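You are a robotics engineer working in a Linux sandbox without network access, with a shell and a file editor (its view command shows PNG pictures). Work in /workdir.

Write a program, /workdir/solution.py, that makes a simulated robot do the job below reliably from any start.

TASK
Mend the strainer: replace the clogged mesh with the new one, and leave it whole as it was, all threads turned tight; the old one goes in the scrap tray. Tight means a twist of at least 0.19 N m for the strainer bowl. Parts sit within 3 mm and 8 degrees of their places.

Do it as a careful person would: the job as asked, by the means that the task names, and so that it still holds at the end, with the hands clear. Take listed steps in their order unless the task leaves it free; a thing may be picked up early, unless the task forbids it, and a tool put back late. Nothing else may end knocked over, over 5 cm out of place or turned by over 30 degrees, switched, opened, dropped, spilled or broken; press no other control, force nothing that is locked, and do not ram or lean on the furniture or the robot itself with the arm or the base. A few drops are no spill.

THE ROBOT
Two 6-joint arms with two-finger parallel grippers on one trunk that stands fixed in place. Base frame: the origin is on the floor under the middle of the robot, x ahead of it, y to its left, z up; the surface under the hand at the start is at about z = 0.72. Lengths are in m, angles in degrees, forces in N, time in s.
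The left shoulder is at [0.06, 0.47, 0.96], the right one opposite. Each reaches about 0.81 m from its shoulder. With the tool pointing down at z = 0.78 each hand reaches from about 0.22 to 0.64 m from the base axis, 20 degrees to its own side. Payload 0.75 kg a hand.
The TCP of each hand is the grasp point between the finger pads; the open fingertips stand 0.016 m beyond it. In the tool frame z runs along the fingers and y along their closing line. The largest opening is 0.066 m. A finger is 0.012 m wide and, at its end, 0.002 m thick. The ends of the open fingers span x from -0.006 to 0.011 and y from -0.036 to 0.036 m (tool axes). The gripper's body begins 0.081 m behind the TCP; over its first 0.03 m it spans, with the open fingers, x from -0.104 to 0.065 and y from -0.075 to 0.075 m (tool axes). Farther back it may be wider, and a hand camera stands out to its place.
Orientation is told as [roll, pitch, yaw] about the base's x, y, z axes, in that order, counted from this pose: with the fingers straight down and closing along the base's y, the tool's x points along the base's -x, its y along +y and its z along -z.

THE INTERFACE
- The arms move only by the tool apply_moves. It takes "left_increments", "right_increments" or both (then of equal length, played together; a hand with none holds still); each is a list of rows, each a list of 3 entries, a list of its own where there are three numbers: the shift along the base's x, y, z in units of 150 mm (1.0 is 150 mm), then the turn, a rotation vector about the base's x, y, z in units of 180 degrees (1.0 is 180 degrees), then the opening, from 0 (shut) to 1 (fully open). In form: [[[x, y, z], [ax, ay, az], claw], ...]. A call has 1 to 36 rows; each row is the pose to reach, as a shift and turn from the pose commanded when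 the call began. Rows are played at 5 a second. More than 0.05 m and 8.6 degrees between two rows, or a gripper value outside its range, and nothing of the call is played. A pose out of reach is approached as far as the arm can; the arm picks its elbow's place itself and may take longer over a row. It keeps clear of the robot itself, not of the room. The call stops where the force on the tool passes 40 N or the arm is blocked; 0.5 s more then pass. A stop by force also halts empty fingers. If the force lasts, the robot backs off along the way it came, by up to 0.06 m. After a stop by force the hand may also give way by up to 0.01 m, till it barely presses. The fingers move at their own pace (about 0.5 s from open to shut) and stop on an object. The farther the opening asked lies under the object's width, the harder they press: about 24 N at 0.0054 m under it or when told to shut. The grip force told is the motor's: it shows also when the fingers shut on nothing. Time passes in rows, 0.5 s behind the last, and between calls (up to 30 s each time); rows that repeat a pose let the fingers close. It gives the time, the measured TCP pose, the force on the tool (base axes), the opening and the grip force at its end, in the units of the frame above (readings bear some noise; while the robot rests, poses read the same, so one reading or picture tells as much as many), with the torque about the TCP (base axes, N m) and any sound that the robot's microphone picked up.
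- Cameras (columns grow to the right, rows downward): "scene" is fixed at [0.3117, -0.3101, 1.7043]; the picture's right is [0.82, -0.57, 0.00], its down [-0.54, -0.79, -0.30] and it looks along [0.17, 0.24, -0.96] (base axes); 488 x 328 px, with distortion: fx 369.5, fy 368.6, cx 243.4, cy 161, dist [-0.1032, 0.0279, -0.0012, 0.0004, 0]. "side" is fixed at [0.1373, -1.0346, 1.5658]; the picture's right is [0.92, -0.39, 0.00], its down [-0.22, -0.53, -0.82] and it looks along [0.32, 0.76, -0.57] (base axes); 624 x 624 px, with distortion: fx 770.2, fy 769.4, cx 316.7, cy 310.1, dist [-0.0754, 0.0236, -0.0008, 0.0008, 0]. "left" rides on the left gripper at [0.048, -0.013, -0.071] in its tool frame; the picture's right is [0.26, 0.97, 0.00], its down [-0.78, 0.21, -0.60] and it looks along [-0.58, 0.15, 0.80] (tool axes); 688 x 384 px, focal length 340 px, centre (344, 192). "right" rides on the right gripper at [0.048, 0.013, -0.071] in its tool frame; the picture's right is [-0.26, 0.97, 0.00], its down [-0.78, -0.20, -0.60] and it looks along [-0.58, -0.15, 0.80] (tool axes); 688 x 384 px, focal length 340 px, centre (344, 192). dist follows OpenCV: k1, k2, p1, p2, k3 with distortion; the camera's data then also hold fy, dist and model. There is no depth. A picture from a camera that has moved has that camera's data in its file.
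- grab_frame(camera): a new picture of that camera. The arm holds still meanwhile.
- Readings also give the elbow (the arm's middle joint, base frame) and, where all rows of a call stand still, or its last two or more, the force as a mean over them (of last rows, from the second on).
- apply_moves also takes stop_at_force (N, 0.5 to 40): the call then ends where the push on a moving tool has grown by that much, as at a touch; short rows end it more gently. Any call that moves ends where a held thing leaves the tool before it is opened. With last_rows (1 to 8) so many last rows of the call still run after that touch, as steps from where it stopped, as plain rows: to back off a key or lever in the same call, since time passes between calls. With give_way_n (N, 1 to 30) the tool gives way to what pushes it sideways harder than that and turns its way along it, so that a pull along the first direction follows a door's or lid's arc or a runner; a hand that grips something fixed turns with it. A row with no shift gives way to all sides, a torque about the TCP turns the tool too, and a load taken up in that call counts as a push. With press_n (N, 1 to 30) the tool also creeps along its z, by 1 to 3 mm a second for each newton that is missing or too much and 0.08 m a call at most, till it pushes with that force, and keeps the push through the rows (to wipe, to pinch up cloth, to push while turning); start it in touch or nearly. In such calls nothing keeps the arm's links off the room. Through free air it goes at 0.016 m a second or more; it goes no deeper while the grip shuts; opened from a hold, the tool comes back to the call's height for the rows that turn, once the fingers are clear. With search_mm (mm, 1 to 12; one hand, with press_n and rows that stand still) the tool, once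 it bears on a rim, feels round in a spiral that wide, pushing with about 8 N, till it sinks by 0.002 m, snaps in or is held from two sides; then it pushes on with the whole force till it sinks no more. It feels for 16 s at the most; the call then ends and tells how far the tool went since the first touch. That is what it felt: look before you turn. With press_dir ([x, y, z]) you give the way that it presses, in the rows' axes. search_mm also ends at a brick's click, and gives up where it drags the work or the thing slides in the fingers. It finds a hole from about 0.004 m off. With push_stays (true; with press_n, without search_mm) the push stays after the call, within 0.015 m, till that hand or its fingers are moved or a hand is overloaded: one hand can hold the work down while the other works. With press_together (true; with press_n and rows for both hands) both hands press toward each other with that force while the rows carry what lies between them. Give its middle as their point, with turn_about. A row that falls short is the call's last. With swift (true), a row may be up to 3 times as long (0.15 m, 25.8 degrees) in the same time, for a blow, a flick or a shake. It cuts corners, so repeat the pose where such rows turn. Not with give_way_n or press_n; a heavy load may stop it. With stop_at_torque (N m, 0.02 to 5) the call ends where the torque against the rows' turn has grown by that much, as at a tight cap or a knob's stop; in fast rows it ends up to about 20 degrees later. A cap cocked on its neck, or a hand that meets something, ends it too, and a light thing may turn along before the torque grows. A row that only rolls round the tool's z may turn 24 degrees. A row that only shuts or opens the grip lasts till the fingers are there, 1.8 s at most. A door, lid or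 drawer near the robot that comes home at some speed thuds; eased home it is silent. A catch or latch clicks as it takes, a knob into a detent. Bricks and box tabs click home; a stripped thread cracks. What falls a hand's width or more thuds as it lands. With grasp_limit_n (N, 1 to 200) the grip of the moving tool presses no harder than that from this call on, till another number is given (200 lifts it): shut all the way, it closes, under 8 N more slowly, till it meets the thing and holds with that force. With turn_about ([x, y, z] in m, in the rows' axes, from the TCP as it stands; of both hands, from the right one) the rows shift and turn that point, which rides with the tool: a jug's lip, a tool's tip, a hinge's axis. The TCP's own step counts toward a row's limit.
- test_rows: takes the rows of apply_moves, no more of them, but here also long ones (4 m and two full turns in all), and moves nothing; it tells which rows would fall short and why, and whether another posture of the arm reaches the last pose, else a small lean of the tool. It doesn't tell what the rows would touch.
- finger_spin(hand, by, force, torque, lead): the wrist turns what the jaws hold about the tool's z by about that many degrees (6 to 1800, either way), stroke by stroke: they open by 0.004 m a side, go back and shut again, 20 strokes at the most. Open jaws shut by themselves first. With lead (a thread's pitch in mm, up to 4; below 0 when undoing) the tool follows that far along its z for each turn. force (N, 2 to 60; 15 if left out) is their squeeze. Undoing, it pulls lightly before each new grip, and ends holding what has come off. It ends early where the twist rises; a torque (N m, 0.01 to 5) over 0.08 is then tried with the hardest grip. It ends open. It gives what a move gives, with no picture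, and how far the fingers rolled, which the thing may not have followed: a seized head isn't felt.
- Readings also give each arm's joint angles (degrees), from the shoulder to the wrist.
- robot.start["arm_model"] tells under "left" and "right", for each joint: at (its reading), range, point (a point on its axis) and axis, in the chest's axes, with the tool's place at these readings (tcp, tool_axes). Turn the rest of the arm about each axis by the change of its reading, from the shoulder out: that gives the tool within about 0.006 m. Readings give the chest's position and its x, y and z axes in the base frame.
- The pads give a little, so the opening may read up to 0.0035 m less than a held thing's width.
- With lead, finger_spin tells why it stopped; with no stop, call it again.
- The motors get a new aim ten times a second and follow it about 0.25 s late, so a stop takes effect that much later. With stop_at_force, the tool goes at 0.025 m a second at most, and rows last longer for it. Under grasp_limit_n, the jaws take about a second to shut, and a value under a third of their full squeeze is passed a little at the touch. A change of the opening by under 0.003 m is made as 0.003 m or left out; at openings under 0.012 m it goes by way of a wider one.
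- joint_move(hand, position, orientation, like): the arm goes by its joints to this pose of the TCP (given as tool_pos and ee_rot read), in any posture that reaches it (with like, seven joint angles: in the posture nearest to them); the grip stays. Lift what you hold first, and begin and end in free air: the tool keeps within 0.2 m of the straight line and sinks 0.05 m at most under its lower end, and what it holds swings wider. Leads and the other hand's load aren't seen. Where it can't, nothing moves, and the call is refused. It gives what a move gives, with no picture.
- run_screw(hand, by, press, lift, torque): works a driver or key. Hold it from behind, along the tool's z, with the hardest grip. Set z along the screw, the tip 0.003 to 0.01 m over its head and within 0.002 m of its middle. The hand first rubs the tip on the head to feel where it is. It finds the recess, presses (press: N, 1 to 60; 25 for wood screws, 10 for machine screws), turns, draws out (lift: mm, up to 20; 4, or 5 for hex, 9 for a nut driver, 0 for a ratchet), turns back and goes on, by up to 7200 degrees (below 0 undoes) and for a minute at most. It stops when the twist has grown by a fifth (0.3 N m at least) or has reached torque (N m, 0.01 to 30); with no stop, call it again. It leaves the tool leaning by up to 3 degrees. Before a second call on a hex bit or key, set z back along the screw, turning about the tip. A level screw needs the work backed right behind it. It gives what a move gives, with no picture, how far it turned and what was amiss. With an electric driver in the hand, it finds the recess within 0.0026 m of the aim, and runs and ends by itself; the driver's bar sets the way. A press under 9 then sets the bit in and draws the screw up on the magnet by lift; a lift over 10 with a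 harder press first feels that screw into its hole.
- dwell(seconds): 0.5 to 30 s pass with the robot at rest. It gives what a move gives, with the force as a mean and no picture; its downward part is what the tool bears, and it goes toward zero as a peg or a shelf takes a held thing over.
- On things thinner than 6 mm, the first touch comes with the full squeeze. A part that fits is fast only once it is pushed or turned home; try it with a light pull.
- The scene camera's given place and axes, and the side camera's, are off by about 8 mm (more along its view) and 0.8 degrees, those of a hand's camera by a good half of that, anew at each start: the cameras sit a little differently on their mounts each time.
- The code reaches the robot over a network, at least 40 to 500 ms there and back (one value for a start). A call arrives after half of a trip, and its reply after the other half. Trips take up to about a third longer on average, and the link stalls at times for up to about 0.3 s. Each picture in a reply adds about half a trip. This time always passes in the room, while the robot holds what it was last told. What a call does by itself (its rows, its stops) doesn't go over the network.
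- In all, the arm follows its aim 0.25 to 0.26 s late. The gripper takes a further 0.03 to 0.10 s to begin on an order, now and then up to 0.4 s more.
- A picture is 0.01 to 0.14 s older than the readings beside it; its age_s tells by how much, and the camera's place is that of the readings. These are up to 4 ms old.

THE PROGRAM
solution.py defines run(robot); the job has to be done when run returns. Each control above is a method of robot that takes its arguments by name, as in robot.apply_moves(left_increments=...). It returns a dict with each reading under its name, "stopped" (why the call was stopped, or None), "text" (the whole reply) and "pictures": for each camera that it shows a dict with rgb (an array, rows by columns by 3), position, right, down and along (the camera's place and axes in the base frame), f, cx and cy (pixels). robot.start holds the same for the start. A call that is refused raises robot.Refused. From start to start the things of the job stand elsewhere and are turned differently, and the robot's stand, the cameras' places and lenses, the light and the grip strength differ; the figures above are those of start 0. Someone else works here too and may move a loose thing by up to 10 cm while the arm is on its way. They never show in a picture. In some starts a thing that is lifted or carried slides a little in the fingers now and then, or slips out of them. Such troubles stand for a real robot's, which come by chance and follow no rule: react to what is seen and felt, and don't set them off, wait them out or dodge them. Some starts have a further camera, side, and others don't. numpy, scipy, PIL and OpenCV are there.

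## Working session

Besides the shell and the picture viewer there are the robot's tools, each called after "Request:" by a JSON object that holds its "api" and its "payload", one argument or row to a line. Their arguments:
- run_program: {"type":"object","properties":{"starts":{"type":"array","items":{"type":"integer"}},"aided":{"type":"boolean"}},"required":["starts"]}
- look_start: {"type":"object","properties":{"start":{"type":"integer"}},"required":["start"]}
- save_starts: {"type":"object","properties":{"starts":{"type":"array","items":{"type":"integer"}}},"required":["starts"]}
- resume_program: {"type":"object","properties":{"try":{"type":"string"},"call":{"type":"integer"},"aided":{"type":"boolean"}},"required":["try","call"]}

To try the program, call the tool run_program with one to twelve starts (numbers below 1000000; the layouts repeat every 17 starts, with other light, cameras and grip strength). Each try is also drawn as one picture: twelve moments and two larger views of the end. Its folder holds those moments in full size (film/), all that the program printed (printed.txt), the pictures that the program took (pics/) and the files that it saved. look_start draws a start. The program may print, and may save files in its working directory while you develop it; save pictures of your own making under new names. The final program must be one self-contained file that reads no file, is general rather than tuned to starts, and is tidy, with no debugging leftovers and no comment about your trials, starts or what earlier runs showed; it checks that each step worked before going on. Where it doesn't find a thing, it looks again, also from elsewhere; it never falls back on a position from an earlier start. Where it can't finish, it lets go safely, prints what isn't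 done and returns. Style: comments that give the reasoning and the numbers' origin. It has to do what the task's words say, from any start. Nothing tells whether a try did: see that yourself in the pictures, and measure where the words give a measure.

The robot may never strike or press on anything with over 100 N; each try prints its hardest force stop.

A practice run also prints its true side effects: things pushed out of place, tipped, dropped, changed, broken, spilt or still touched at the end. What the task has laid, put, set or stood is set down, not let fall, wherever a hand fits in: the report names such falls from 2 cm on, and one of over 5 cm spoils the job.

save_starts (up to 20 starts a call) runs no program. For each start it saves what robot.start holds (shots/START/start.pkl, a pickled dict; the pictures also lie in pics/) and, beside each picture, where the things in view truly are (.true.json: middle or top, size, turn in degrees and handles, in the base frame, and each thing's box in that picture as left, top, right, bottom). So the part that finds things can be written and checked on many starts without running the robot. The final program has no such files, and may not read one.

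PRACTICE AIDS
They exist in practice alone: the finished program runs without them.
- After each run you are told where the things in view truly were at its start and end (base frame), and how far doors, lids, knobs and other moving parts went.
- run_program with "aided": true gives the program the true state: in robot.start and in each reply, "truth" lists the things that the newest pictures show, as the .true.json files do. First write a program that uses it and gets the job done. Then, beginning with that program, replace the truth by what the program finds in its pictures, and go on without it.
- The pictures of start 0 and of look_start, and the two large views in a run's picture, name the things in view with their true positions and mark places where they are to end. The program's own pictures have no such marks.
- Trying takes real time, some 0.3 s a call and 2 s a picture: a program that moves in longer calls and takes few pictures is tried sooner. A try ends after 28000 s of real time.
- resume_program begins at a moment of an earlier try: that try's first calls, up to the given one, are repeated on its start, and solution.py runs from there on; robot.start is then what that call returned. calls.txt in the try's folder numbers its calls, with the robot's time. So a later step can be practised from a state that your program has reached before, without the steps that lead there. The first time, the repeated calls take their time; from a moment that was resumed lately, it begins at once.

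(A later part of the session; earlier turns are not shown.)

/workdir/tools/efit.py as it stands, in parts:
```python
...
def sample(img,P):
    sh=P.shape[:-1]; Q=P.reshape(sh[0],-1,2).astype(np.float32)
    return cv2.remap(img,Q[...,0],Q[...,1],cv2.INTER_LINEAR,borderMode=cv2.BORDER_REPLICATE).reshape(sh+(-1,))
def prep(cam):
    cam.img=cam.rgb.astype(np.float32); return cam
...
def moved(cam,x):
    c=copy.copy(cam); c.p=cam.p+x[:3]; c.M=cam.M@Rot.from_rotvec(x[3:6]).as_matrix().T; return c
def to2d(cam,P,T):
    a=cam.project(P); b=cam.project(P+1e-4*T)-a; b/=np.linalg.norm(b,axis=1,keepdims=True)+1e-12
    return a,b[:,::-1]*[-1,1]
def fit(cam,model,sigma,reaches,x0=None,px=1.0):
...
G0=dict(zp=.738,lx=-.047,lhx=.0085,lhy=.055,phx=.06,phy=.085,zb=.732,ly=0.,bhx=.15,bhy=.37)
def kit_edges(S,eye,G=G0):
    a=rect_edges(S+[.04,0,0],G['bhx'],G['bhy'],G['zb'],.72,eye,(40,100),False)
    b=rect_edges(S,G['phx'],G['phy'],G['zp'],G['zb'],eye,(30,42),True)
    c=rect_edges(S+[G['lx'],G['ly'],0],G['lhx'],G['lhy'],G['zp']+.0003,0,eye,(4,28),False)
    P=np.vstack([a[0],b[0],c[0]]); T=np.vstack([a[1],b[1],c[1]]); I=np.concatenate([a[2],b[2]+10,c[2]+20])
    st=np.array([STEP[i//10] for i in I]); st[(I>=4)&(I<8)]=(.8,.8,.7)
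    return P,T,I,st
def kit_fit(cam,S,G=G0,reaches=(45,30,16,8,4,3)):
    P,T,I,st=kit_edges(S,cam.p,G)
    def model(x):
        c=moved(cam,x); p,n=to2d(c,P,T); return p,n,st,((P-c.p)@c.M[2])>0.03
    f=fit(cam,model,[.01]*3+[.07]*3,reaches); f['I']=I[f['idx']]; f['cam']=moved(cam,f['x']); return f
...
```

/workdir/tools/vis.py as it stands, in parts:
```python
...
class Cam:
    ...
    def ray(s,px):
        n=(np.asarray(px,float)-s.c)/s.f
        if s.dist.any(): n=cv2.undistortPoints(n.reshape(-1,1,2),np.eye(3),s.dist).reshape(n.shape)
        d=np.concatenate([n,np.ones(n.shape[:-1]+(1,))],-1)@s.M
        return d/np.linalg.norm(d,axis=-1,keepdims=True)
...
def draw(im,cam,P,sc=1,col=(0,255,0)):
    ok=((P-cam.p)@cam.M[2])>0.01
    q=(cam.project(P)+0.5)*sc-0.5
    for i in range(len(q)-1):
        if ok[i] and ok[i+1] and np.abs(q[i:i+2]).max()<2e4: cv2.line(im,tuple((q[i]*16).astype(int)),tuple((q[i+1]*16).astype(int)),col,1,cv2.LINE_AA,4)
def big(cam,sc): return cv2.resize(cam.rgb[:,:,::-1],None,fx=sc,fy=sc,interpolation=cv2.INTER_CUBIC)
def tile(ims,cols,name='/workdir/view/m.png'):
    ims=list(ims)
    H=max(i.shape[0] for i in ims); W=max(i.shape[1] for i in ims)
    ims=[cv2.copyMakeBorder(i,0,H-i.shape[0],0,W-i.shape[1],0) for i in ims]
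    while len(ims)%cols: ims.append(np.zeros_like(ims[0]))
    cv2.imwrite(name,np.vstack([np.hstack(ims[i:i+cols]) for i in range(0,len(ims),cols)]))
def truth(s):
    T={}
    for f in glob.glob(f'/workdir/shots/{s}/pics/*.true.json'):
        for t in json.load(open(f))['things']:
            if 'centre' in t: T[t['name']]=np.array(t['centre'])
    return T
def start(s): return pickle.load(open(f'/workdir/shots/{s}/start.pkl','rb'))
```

View /workdir/view/m.png

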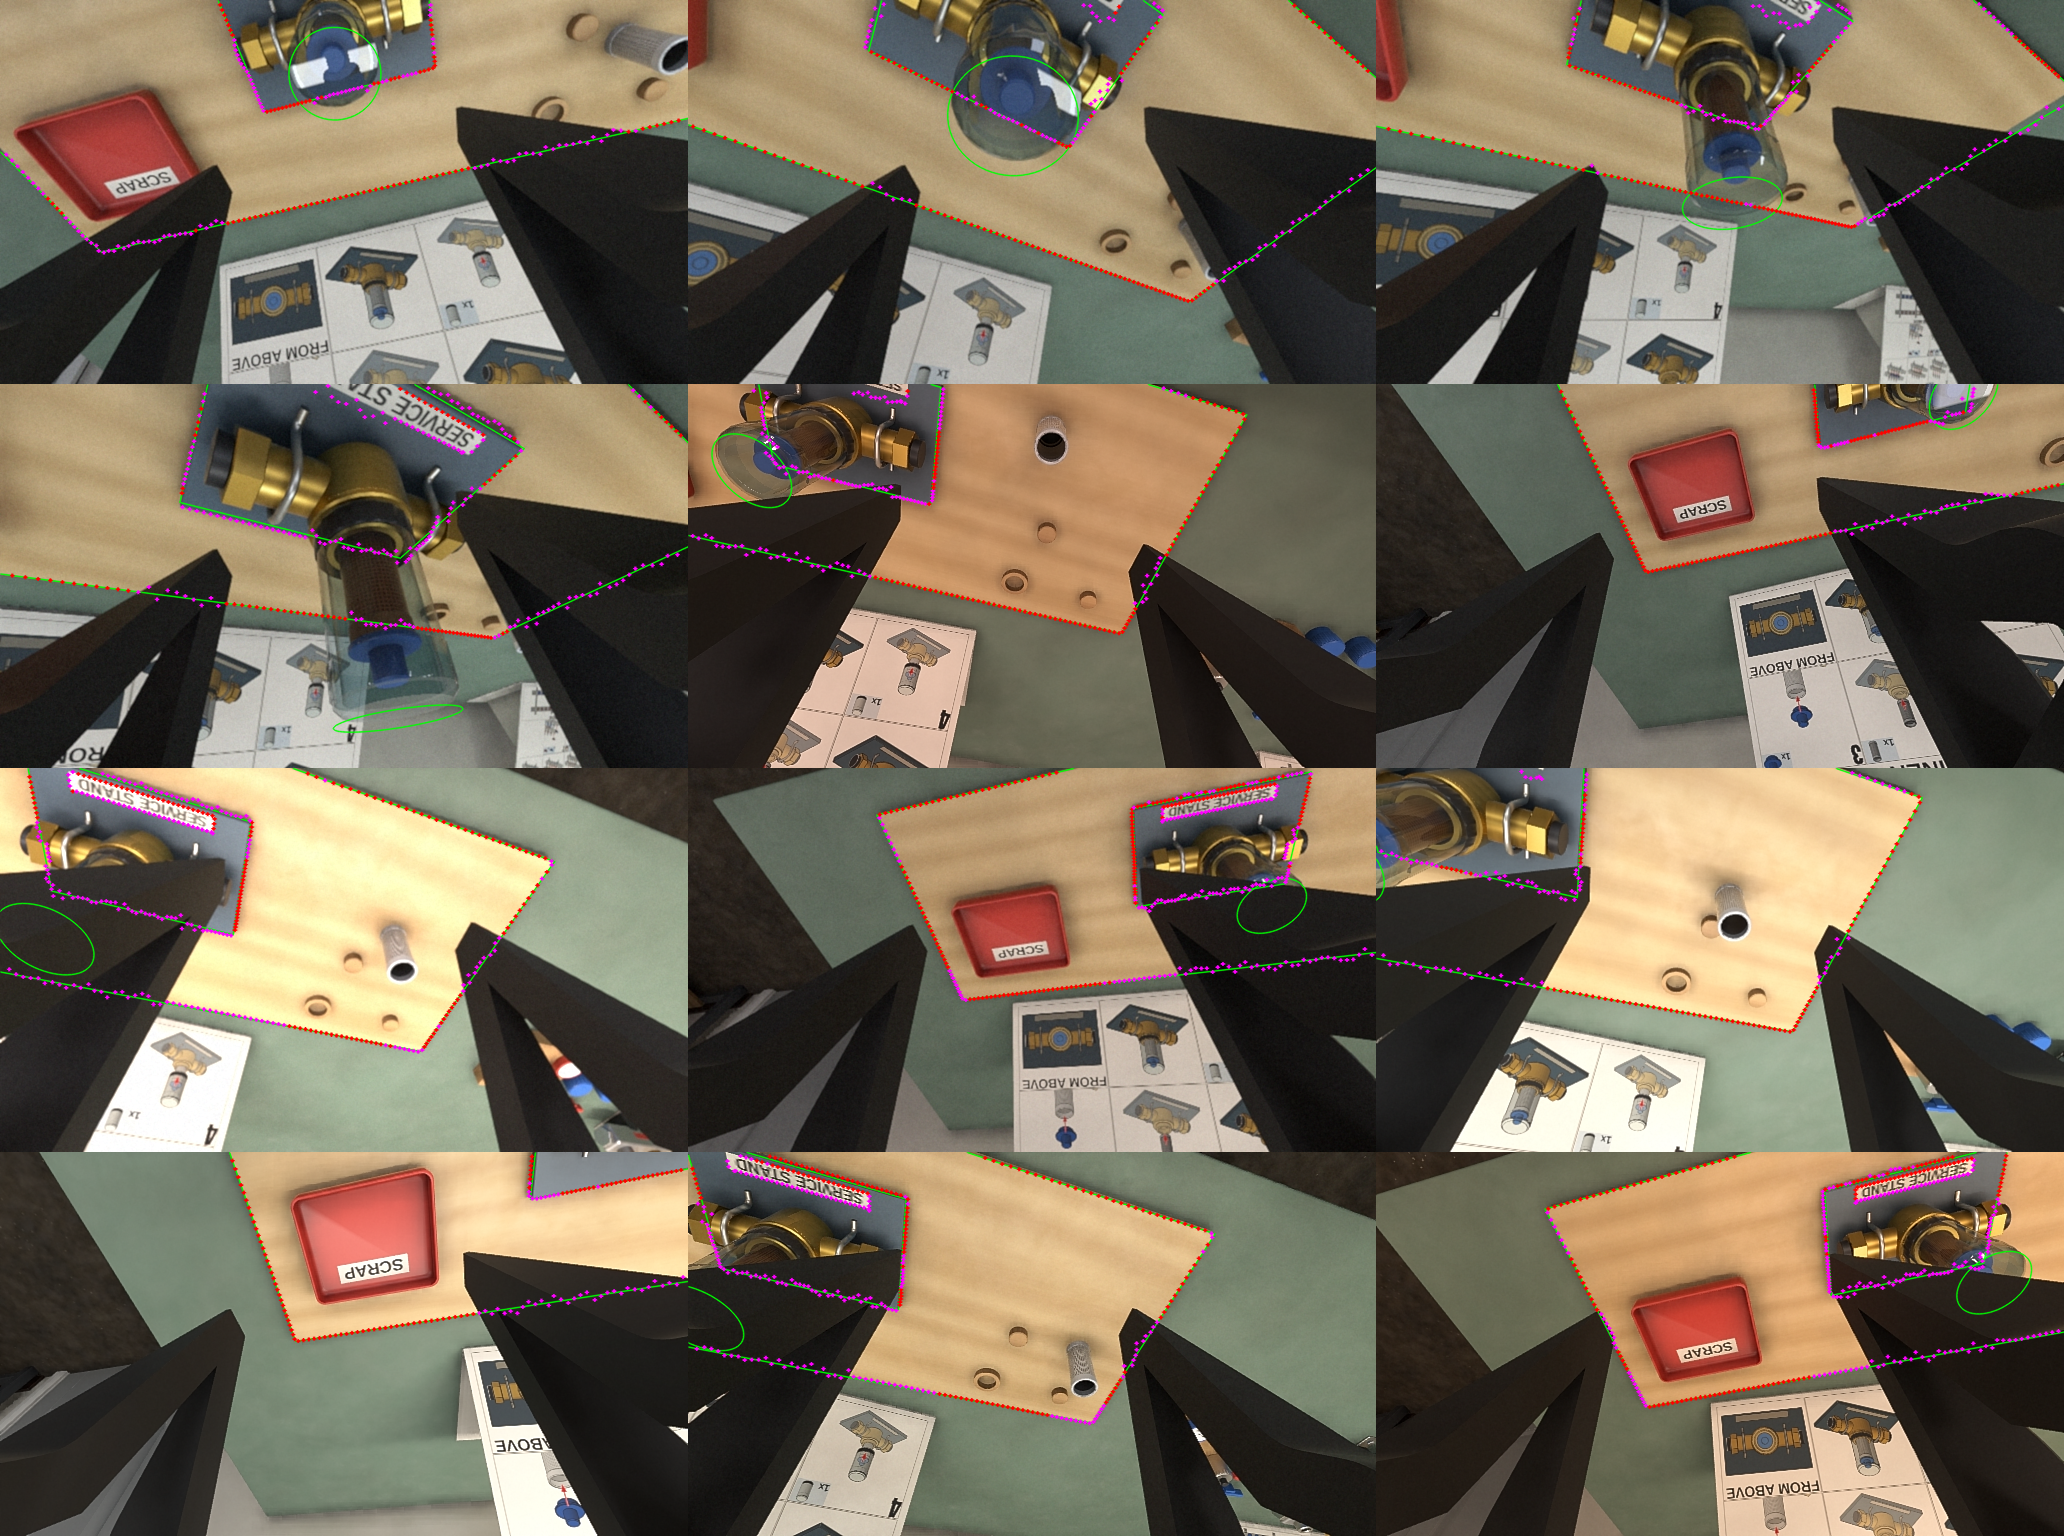

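```bash
cd /workdir; cat > /tmp/a.py <<'E'
import sys; sys.path.insert(0,'/workdir/tools')
from efit import *
import efit
np.set_printoptions(precision=2,suppress=True,linewidth=200)
L=pickle.load(open('/workdir/runs/002_start3/log.pkl','rb'))
D=[(prep(Cam(L[k]['pictures']['right'])),np.array([0.413,-0.13,0])) for k in range(8)]
for s in range(24):
    for h in ('left','right'): D.append((prep(Cam(start(s)['pictures'][h])),truth(s)['strainer stand']*[1,1,0]))
G=dict(G0); G.update(zp=.740,lx=-.045,lhx=.009,lhy=.06); keys=['zp','lx','lhx','lhy','phx','phy','ly']
X=[kit_fit(c,S,G)['x'] for c,S in D]
for it in range(4):
    A=np.zeros((len(keys),)*2); b=np.zeros(len(keys)); st={}
    for i,(cam,S) in enumerate(D):
        def model(x):
            g=dict(G)
            for k,v in zip(keys,x[6:]): g[k]+=v
            P,T,I,stp=kit_edges(S,cam.p,g); c=moved(cam,x); p,n=to2d(c,P,T); return p,n,stp,((P-c.p)@c.M[2])>0.03
        sg=[.003,.002,.001,.0005][it]
        f=fit(cam,model,[.01]*3+[.07]*3+[sg]*len(keys),(8,5,3) if it==0 else (4,3),np.r_[X[i],np.zeros(len(keys))]); X[i]=f['x'][:6]
        Ai=np.linalg.inv(f['cov'][6:,6:]); A+=Ai-np.eye(len(keys))/sg**2; b+=Ai@f['x'][6:]
        I=kit_edges(S,cam.p,G)[2][f['idx']]
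        for j in set(I):
            m=(I==j)&(f['w']>.2)
            if m.sum()>3: st.setdefault(j,[]).append(np.r_[np.median(f['d'][m],0),np.median(f['r'][m]),np.median(f['q'][m])])
    d=np.linalg.solve(A,b)
    for k,v in zip(keys,d): G[k]+=v
    print({k:round(G[k],5) for k in keys},np.sqrt(np.diag(np.linalg.inv(A)))*1000)
for j in sorted(st): print(j,len(st[j]),np.median(st[j],0),np.std(st[j],0))
X=np.array(X); print(X[8::2].mean(0)*[1e3,1e3,1e3,57,57,57],X[8::2].std(0)*[1e3,1e3,1e3,57,57,57]);print(X[9::2].mean(0)*[1e3,1e3,1e3,57,57,57],X[9::2].std(0)*[1e3,1e3,1e3,57,57,57]); print(X[:8]*[1e3,1e3,1e3,57,57,57])
E
python3 /tmp/a.py
```

```text
{'zp': np.float64(0.74336), 'lx': np.float64(-0.04999), 'lhx': np.float64(0.00684), 'lhy': np.float64(0.05549), 'phx': np.float64(0.05951), 'phy': np.float64(0.08492), 'ly': np.float64(0.0001)} [0.19 0.05 0.02 0.07 0.07 0.07 0.07]
{'zp': np.float64(0.74439), 'lx': np.float64(-0.0502), 'lhx': np.float64(0.00684), 'lhy': np.float64(0.05539), 'phx': np.float64(0.05932), 'phy': np.float64(0.0847), 'ly': np.float64(7e-05)} [0.18 0.05 0.02 0.07 0.06 0.06 0.07]
{'zp': np.float64(0.74445), 'lx': np.float64(-0.05021), 'lhx': np.float64(0.00684), 'lhy': np.float64(0.05539), 'phx': np.float64(0.0593), 'phy': np.float64(0.08469), 'ly': np.float64(8e-05)} [0.18 0.05 0.02 0.07 0.06 0.06 0.07]
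{'zp': np.float64(0.74448), 'lx': np.float64(-0.05022), 'lhx': np.float64(0.00684), 'lhy': np.float64(0.05537), 'phx': np.float64(0.05928), 'phy': np.float64(0.08468), 'ly': np.float64(8e-05)} [0.18 0.05 0.02 0.07 0.07 0.06 0.07]
0 26 [ 0.64  0.44  0.31 -0.01  0.72] [0.04 0.04 0.04 0.03 0.02]
1 56 [0.58 0.39 0.27 0.01 0.72] [0.07 0.05 0.06 0.01 0.07]
2 30 [0.56 0.37 0.26 0.   0.74] [0.06 0.05 0.06 0.05 0.07]
3 9 [1.05 0.88 0.78 0.   0.77] [0.17 0.2  0.22 0.04 0.15]
7 37 [ 0.82  0.72  0.67 -0.02  0.88] [0.11 0.1  0.11 0.06 0.05]
10 23 [-0.59 -0.41 -0.11  0.04  0.59] [0.06 0.05 0.04 0.06 0.07]
11 47 [-0.52 -0.32 -0.04 -0.04  0.47] [0.06 0.05 0.04 0.07 0.07]
12 26 [-0.49 -0.32 -0.08 -0.03  0.47] [0.05 0.04 0.03 0.04 0.06]
14 26 [-0.5  -0.32 -0.07 -0.01  0.47] [0.09 0.11 0.13 0.07 0.05]
16 23 [-0.51 -0.35 -0.13  0.    0.48] [0.05 0.06 0.07 0.05 0.02]
17 35 [-0.5  -0.35 -0.15  0.04  0.46] [0.08 0.09 0.09 0.09 0.04]
20 14 [ 0.82  0.72  0.61 -0.06  0.81] [0.07 0.06 0.05 0.07 0.07]
21 40 [ 0.7  0.6  0.5 -0.   0.7] [0.11 0.1  0.09 0.04 0.08]
22 15 [ 0.7   0.62  0.52 -0.    0.68] [0.04 0.04 0.03 0.08 0.05]
24 17 [0.64 0.56 0.48 0.04 0.64] [0.05 0.04 0.04 0.06 0.05]
26 17 [0.74 0.64 0.54 0.04 0.74] [0.07 0.06 0.05 0.1  0.08]
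27 36 [ 0.76  0.67  0.58 -0.    0.76] [0.05 0.05 0.05 0.01 0.05]
[ 0.64  2.17  0.44  0.57 -0.17  0.66] [4.48 5.19 4.99 1.76 2.4  2.44]
[-0.8  -1.88  2.33 -0.01  0.98  0.  ] [4.48 2.91 5.44 2.58 1.44 2.09]
[[-2.25 -2.9  -2.05  2.91  0.79  0.99]
 [-2.29 -2.43 -2.74  2.82  0.64  0.4 ]
 [-2.52 -2.42 -3.73  2.79  1.03  0.29]
 [-2.11 -2.36 -3.57  2.78  1.05  0.3 ]
 [-2.54 -2.66 -3.94  2.85  0.95  0.33]
 [-1.01 -0.48 -4.2   2.2   0.45 -0.39]
 [-0.11 -1.27 -3.71  1.88  0.24 -0.95]
 [ 2.86 -2.92 -1.98  1.02 -0.41 -1.77]]
```

```bash
cd /workdir; sed -i 's/^STEP=.*/STEP={0:(.58,.39,.27),1:(-.52,-.33,-.08),2:(.72,.62,.53)}/; s/^G0=.*/G0=dict(zp=.744,lx=-.0501,lhx=.00684,lhy=.0554,phx=.0596,phy=.0848,zb=.732,ly=0.,bhx=.15,bhy=.37)/' tools/efit.py; cat > /tmp/f.py <<'E'
import sys; sys.path.insert(0,'/workdir/tools')
from efit import *
np.set_printoptions(precision=2,suppress=True,linewidth=200)
def toolcam(pic,h):
    s=1 if h=='right' else -1
    return prep(Cam(dict(pic,position=[0.048,0.013*s,-0.0706],right=[-.256*s,.967,0],down=[-.776,-.205*s,-.5965],along=[-.577,-.153*s,.8025])))
def finger_edges(w,G):
    P=[];T=[];I=[]
    for s in (1,-1):
        a=np.array([G['x1'],w/2+G['y1'],G['z1']]); b=np.array([G['x2'],w/2+G['y2'],G['z2']]); b2=np.array([G['x2'],w/2+G['y3'],G['z2']])
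        a0=a+.045*np.array([G['ax'],G['ay'],-1]); b0=b2+.04*np.array([G['bx'],G['by'],-1])
        for j,(p,q,n) in enumerate(((a0,a,30),(a,b,12),(b2,b0,30))):
            t=np.linspace(.12,.88,n) if j==1 else np.linspace(.03,.97,n)
            P.append((p+np.outer(t,q-p))*[1,s,1]); T.append(np.tile((q-p)*[1,s,1]*s,(n,1))); I.append(np.full(n,j+10*(s<0)))
    return np.vstack(P),np.vstack(T),np.concatenate(I)
if __name__=='__main__':
    L=pickle.load(open('/workdir/runs/002_start3/log.pkl','rb'))
    c=toolcam(L[2]['pictures']['right'],'right')
    for px,y in (((217,166),-.033),((231,192),-.033),((458,108),.033),((458,141),.033),((195,383),-.033),((594,383),.033),((0,290),-.045),((687,140),.045)):
        d=c.ray(px); print(px,(c.p+d*(y-c.p[1])/d[1])*1000)
    ims=[big(Cam(L[k]['pictures']['right']),4)[350:1000,700:2100] for k in (2,4,3)]
    ims=[np.clip((i/255.)**.55*255,0,255).astype(np.uint8) for i in ims]
    tile(ims,1)
E
python3 /tmp/f.py
```

```text
(217, 166) [  9.09 -33.     7.65]
(231, 192) [  0.32 -33.     7.21]
(458, 108) [ 5.65 33.   14.86]
(458, 141) [-5.96 33.   17.55]
(195, 383) [-11.86 -33.   -39.57]
(594, 383) [ -6.2   33.   -49.52]
(0, 290) [ 21.63 -45.   -39.91]
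(687, 140) [ 21.18  45.   -37.13]
```

View /workdir/view/m.png

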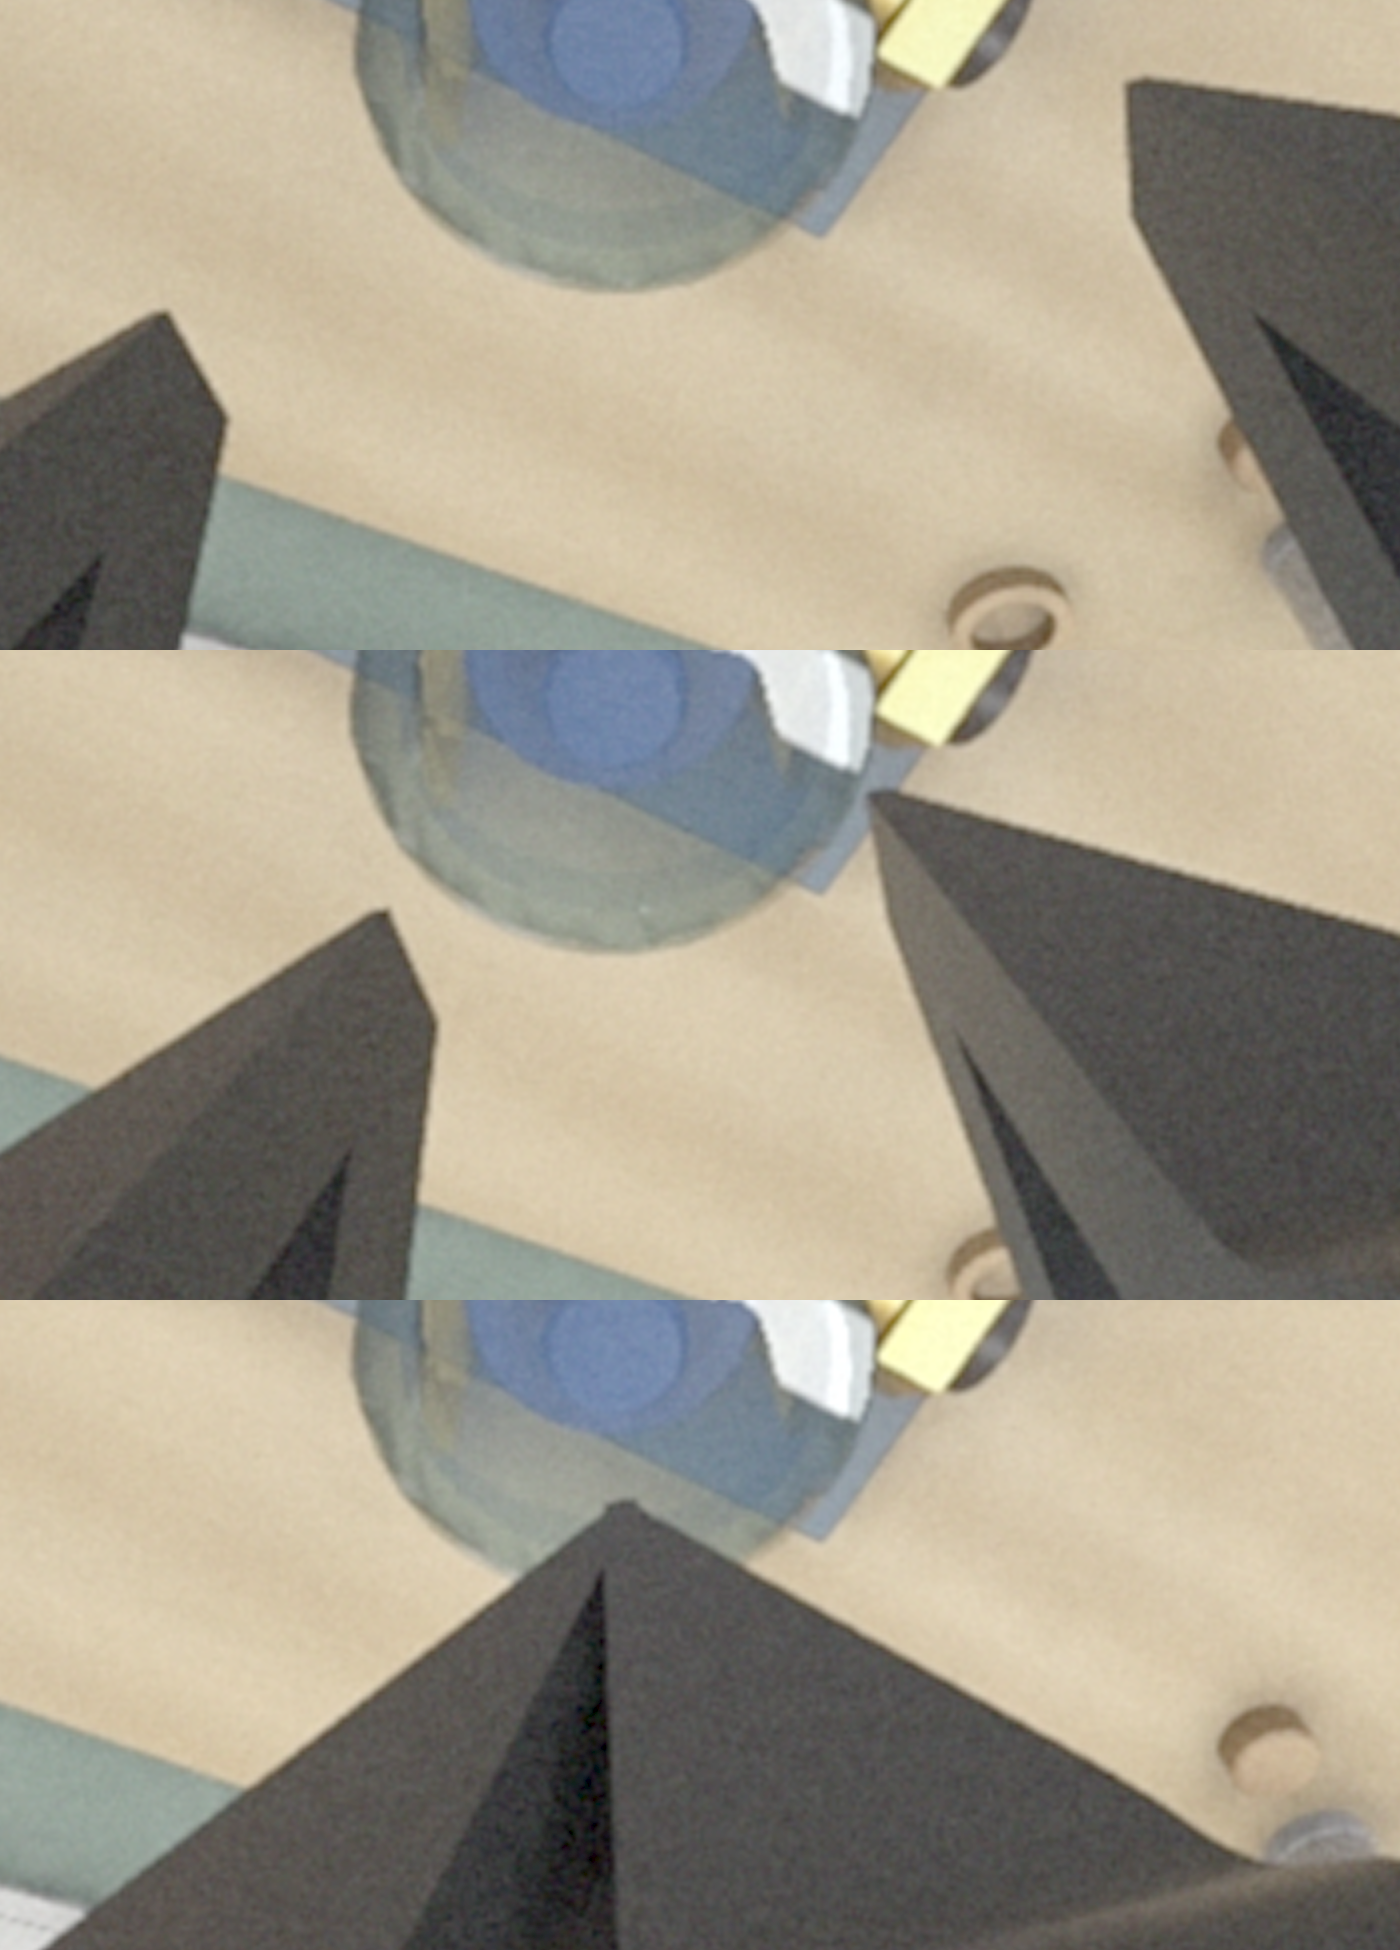

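```bash
cd /workdir; cp /tmp/f.py tools/fing.py; cat > /tmp/a.py <<'E'
import sys; sys.path.insert(0,'/workdir/tools')
from fing import *
L=pickle.load(open('/workdir/runs/002_start3/log.pkl','rb'))
D=[]
for s in range(57):
    st=start(s)
    for h in ('left','right'): D.append((toolcam(st['pictures'][h],h),0.066,s,h))
G=dict(x1=-.004,y1=0,z1=.015,x2=.007,y2=0,z2=.013,y3=.001,ax=-.08,ay=0,bx=.3,by=.22)
keys=['x1','z1','x2','z2','y3','ax','bx','by','ay']; sc=np.array([1,1,1,1,1,20,20,20,20.])
def mk(cam,w,G):
    def model(x):
        g=dict(G)
        for k,v,s in zip(keys,x[6:],sc): g[k]+=v*s
        P,T,I=finger_edges(w,g); c=moved(cam,x); p,n=to2d(c,P,T); return p,n*SG,np.tile([-1.2,-1.1,-.95],(len(p),1)),np.ones(len(p),bool)
    return model
SG=-1
cam=D[1][0]; p,n,_,_=mk(cam,.066,G)(np.zeros(6)); 
if sample(cam.img,(p+25*n)[None]).mean()<sample(cam.img,(p-25*n)[None]).mean(): SG=1
print('SG',SG)
X=[fit(c,mk(c,w,G),[.004]*3+[.006]*3,(45,30,16,8))['x'] for c,w,_,_ in D]
for it in range(7):
    A=np.zeros((len(keys),)*2); b=np.zeros(len(keys)); N=[]
    for i,(cam,w,s,h) in enumerate(D):
        sg=[.002,.001,.001,.0005,.0005,.0005,.0005][it]
        f=fit(cam,mk(cam,w,G),[.003]*3+[.005]*3+[sg]*len(keys),(20,10,5,3) if it<3 else (4,3),np.r_[X[i],np.zeros(len(keys))]); X[i]=f['x'][:6]
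        Ai=np.linalg.inv(f['cov'][6:,6:]); A+=Ai-np.eye(len(keys))/sg**2; b+=Ai@f['x'][6:]; N.append(((f['w']>.3).sum(),np.sqrt(np.average(f['r']**2,weights=f['w']))))
    d=np.linalg.solve(A+np.eye(len(keys))/.01**2,b)
    for k,v,s in zip(keys,d,sc): G[k]+=v*s
    print({k:round(float(G[k]),5) for k in keys},np.sqrt(np.diag(np.linalg.inv(A)))*1000,np.mean(N,0),np.min(N,0))
X=np.array(X); k=[1e3,1e3,1e3,57,57,57]
for j in (0,1): print(X[j::2].mean(0)*k,X[j::2].std(0)*k,np.abs(X[j::2]).max(0)*k)
c=toolcam(L[2]['pictures']['right'],'right'); x=fit(c,mk(c,.066,G),[.004]*3+[.006]*3,(45,30,16,8,4,3))['x']; print(x*k, X[7]*k)
ims=[]
for kk,w in ((2,.066),(4,.033),(3,0)):
    c=moved(toolcam(L[kk]['pictures']['right'],'right'),x); im=big(c,2.5); P=finger_edges(w,G)[0]; draw(im,c,P[:72],2.5); draw(im,c,P[72:],2.5); ims.append(im[150:750,300:1400])
    f=fit(c,mk(c,w,G),[.004]*3+[.0001]*3,(8,4,3)); print(w,f['x']*k)
tile(ims,2)
E
python3 /tmp/a.py
```

```text
SG -1
{'x1': -0.00129, 'z1': 0.01557, 'x2': 0.01096, 'z2': 0.01582, 'y3': -0.00599, 'ax': -0.17356, 'bx': 0.27113, 'by': 0.20403, 'ay': 0.00521} [0.29 0.29 0.29 0.29 0.17 0.17 0.09 0.26 0.08] [98.32  0.28] [34.    0.17]
{'x1': -0.00142, 'z1': 0.0157, 'x2': 0.00886, 'z2': 0.01564, 'y3': 0.00049, 'ax': -0.33744, 'bx': 0.22089, 'by': 0.37217, 'ay': 0.08596} [0.29 0.29 0.29 0.29 0.22 0.18 0.1  0.34 0.1 ] [86.17  0.25] [53.    0.15]
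{'x1': -0.0014, 'z1': 0.01573, 'x2': 0.00832, 'z2': 0.0157, 'y3': 0.0023, 'ax': -0.35484, 'bx': 0.20828, 'by': 0.41052, 'ay': 0.09596} [0.28 0.28 0.29 0.28 0.19 0.16 0.09 0.27 0.08] [123.79   0.13] [99.    0.08]
{'x1': -0.00141, 'z1': 0.01572, 'x2': 0.00831, 'z2': 0.01567, 'y3': 0.00237, 'ax': -0.35475, 'bx': 0.20735, 'by': 0.41309, 'ay': 0.09596} [0.28 0.28 0.29 0.28 0.2  0.15 0.09 0.28 0.08] [124.58   0.12] [103.     0.08]
{'x1': -0.00141, 'z1': 0.01572, 'x2': 0.00831, 'z2': 0.01568, 'y3': 0.00236, 'ax': -0.35419, 'bx': 0.20774, 'by': 0.4122, 'ay': 0.09573} [0.28 0.28 0.29 0.28 0.2  0.15 0.09 0.28 0.08] [124.54   0.12] [103.     0.08]
{'x1': -0.00141, 'z1': 0.01572, 'x2': 0.00831, 'z2': 0.01568, 'y3': 0.00235, 'ax': -0.35412, 'bx': 0.20772, 'by': 0.41232, 'ay': 0.0957} [0.28 0.28 0.29 0.28 0.2  0.15 0.09 0.28 0.08] [124.55   0.12] [104.     0.08]
{'x1': -0.00141, 'z1': 0.01573, 'x2': 0.00831, 'z2': 0.01568, 'y3': 0.00235, 'ax': -0.35413, 'bx': 0.20765, 'by': 0.4125, 'ay': 0.09571} [0.28 0.28 0.29 0.28 0.2  0.15 0.09 0.28 0.08] [124.59   0.12] [104.     0.08]
[-0.2   0.68  0.4  -0.01  0.01 -0.1 ] [3.68 2.52 5.02 0.18 0.08 0.22] [10.32  7.05 14.43  0.4   0.21  0.62]
[ 0.2  -0.1  -0.43 -0.06 -0.01  0.01] [3.89 2.63 4.86 0.18 0.1  0.23] [ 8.71  5.67 11.75  0.48  0.24  0.53]
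[ 0.72  1.25  5.08 -0.16 -0.08 -0.22] [ 0.6   1.24  4.95 -0.16 -0.02 -0.21]
0.066 [-0. -0.  0. -0. -0. -0.]
0.033 [-0.06 -0.05  0.2  -0.    0.    0.  ]
0 [ 0.62  0.24  0.34  0.    0.   -0.  ]
```

View /workdir/view/m.png

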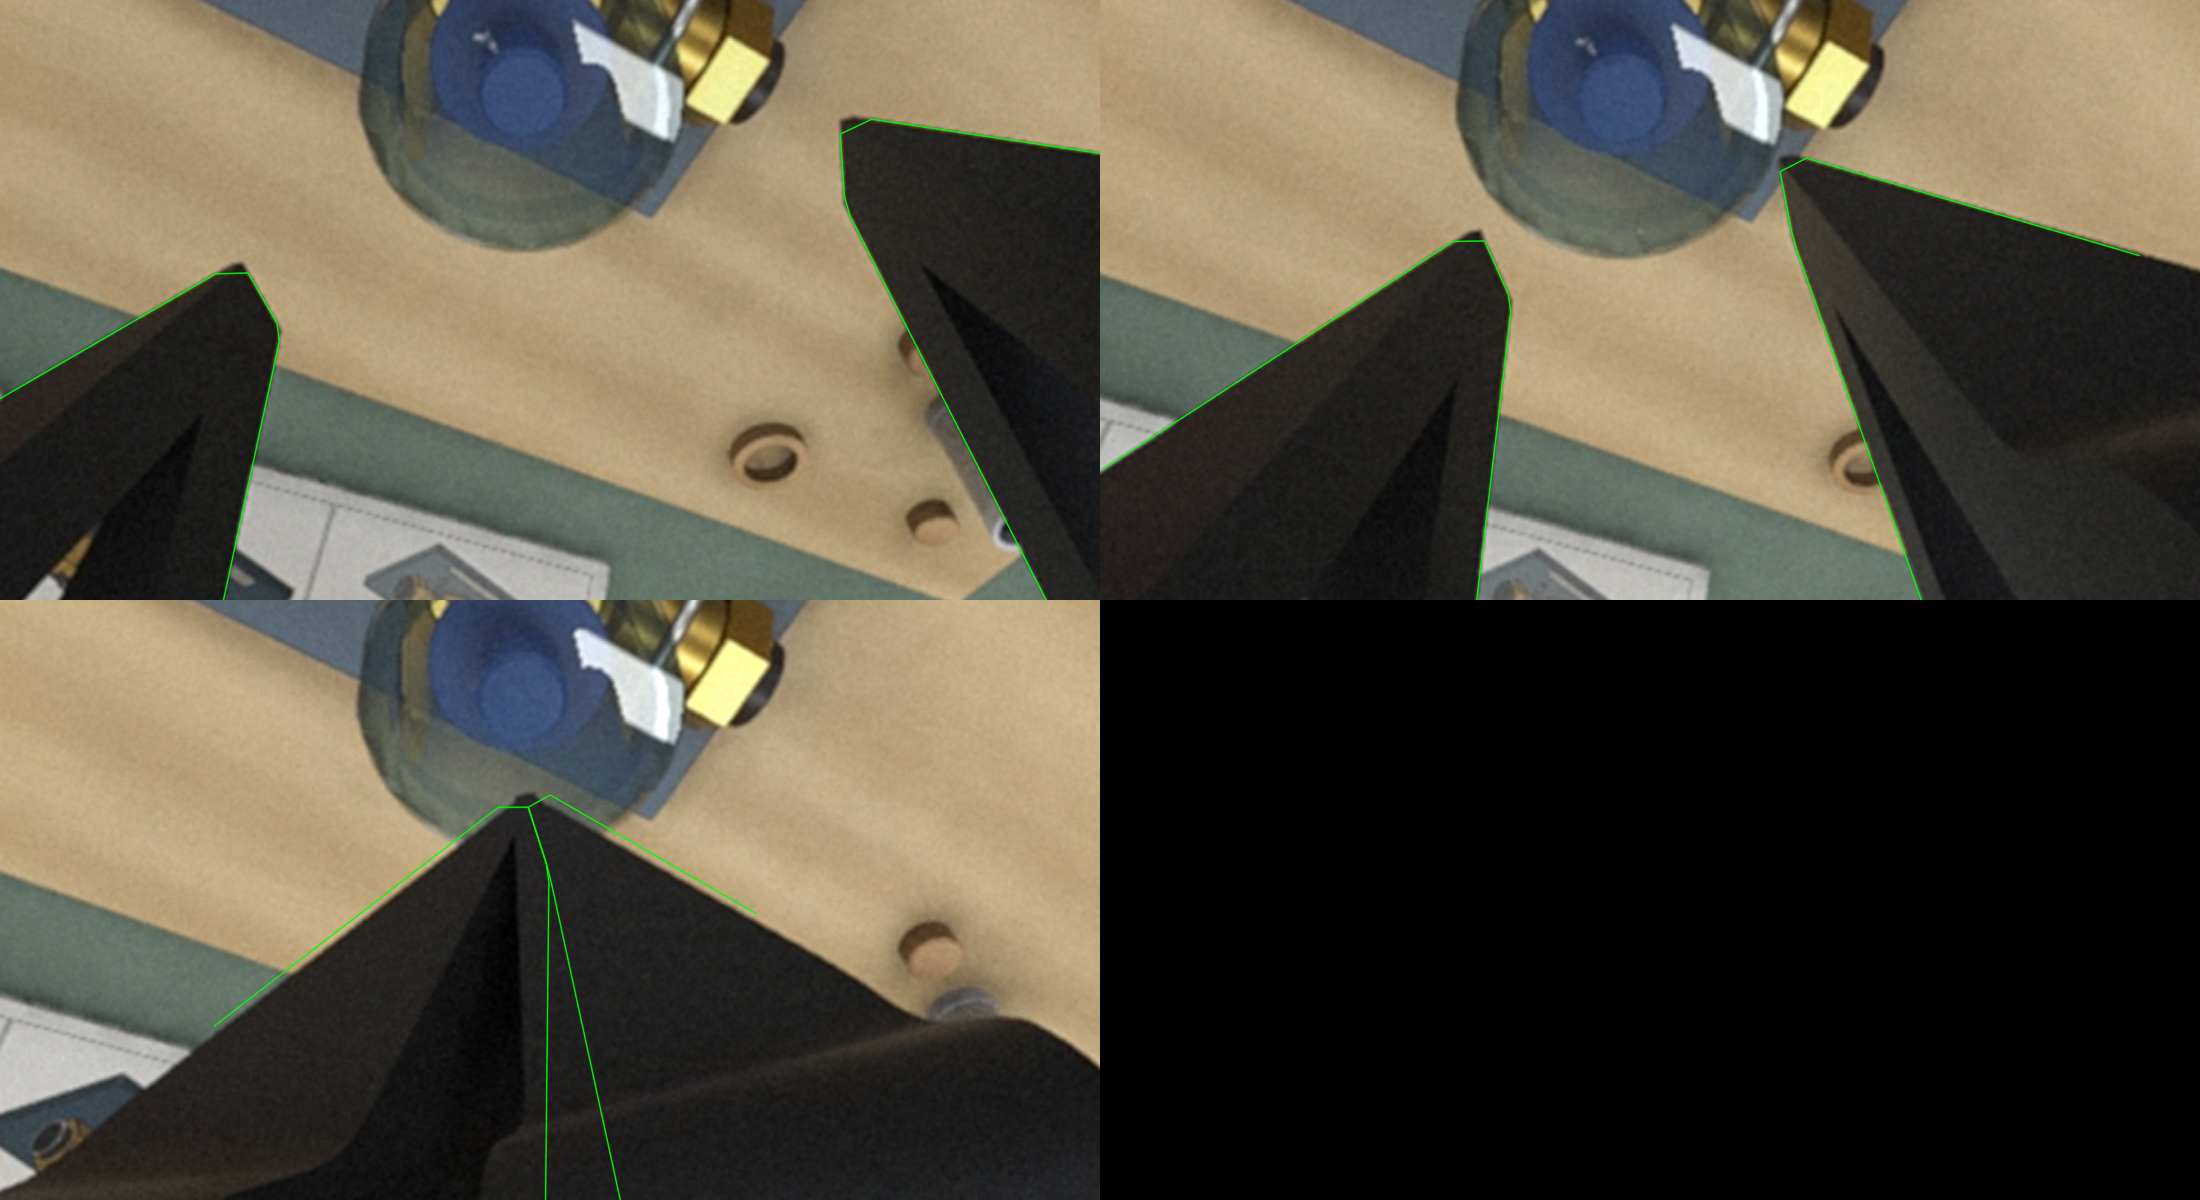

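```bash
cd /workdir; cat > solution.py <<'E'
import numpy as np, pickle, os, time
from scipy.spatial.transform import Rotation as Rot
R0=np.diag([-1.,1,-1])
def pose(r,h):
    return np.array(r[h+'_tool_pos']), Rot.from_euler('xyz',r[h+'_ee_rot'],degrees=True).as_matrix()@R0
def orient(head,lean,roll=0):
    return Rot.from_euler('z',head,degrees=True).as_matrix()@Rot.from_euler('y',-lean,degrees=True).as_matrix()@Rot.from_euler('z',roll,degrees=True).as_matrix()@R0
LOG=[]
def run(robot):
    st=robot.start
    T={t['name']:t for t in st['truth'] if 'centre' in t}
    cmd={h:pose(st,h) for h in('left','right')}
    def rep(tag,h,r):
        p,R=cmd[h]; pm,Rm=pose(r,h)
        print(tag,h,np.round(p,3),'err',np.round((pm-p)*1000,1),'rot',np.round(Rot.from_matrix(Rm@R.T).as_rotvec(degrees=True),1),r[h+'_contact_force'],r['time_s'],r['stopped'])
    def go(h,p,R,claw=1,step=0.025,**kw):
        p0,Rc=cmd[h]
        d=np.array(p)-p0; w=Rot.from_matrix(R@Rc.T).as_rotvec(degrees=True)
        n=int(max(np.linalg.norm(d)/step,np.linalg.norm(w)/6,1))+1
        rows=[[list(d*k/n/0.15),list(w*k/n/180),claw] for k in range(1,n+1)]
        rows+=[rows[-1]]*2
        r=robot.apply_moves(**{h+'_increments':rows},**kw)
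        cmd[h]=(np.array(p),R); rep('go',h,r)
        return r
    def snap(h,r):
        f=robot.grab_frame(camera=h); LOG.append((h,r,f['pictures'][h]))
    S=np.array(T['strainer stand']['centre'])*[1,1,0]
    rng=np.random.default_rng(1)
    for h,o,sg in (('right','left',-1),('left','right',1)):
        go(o,[0.3,-sg*0.35,1.05],R0)
        sh=np.array([0.06,0.47*sg,0])
        for k in range(22):
            while 1:
                p=S+[rng.uniform(-.12,.02),sg*rng.uniform(-.02,.25),rng.uniform(.86,1.0)]
                if abs(p[1]-S[1])<.12 and p[2]<.93: continue
                head=np.degrees(np.arctan2(*(p-sh)[1::-1])); lean=rng.choice([0,0,rng.uniform(0,35)]); R=orient(head,lean,rng.uniform(-60,60) if lean==0 else 0)
                if np.linalg.norm(p-0.2*R[:,2]-sh-[0,0,.96])<.59: break
            if min(p[2],cmd[h][0][2])<.93: go(h,np.r_[cmd[h][0][:2],.95],cmd[h][1]); go(h,np.r_[p[:2],.95],R)
            r=go(h,p,R)
            if k<4:
                for j in range(3): r=robot.dwell(seconds=0.5); rep('  dw',h,r)
            snap(h,r)
        go(h,np.r_[cmd[h][0][:2],.98],cmd[h][1])
    for d in ([.002,0,0],[.002,0,0],[-.002,0,0],[-.002,0,0],[0,.002,0],[0,-.002,0],[0,0,.002],[0,0,.002],[0,0,-.002],[0,0,-.002]):
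        r=go(h,cmd[h][0]+d,cmd[h][1]); snap(h,r)
    pickle.dump((st,LOG),open('log.pkl','wb'))
E
```

```text
(no output)
```

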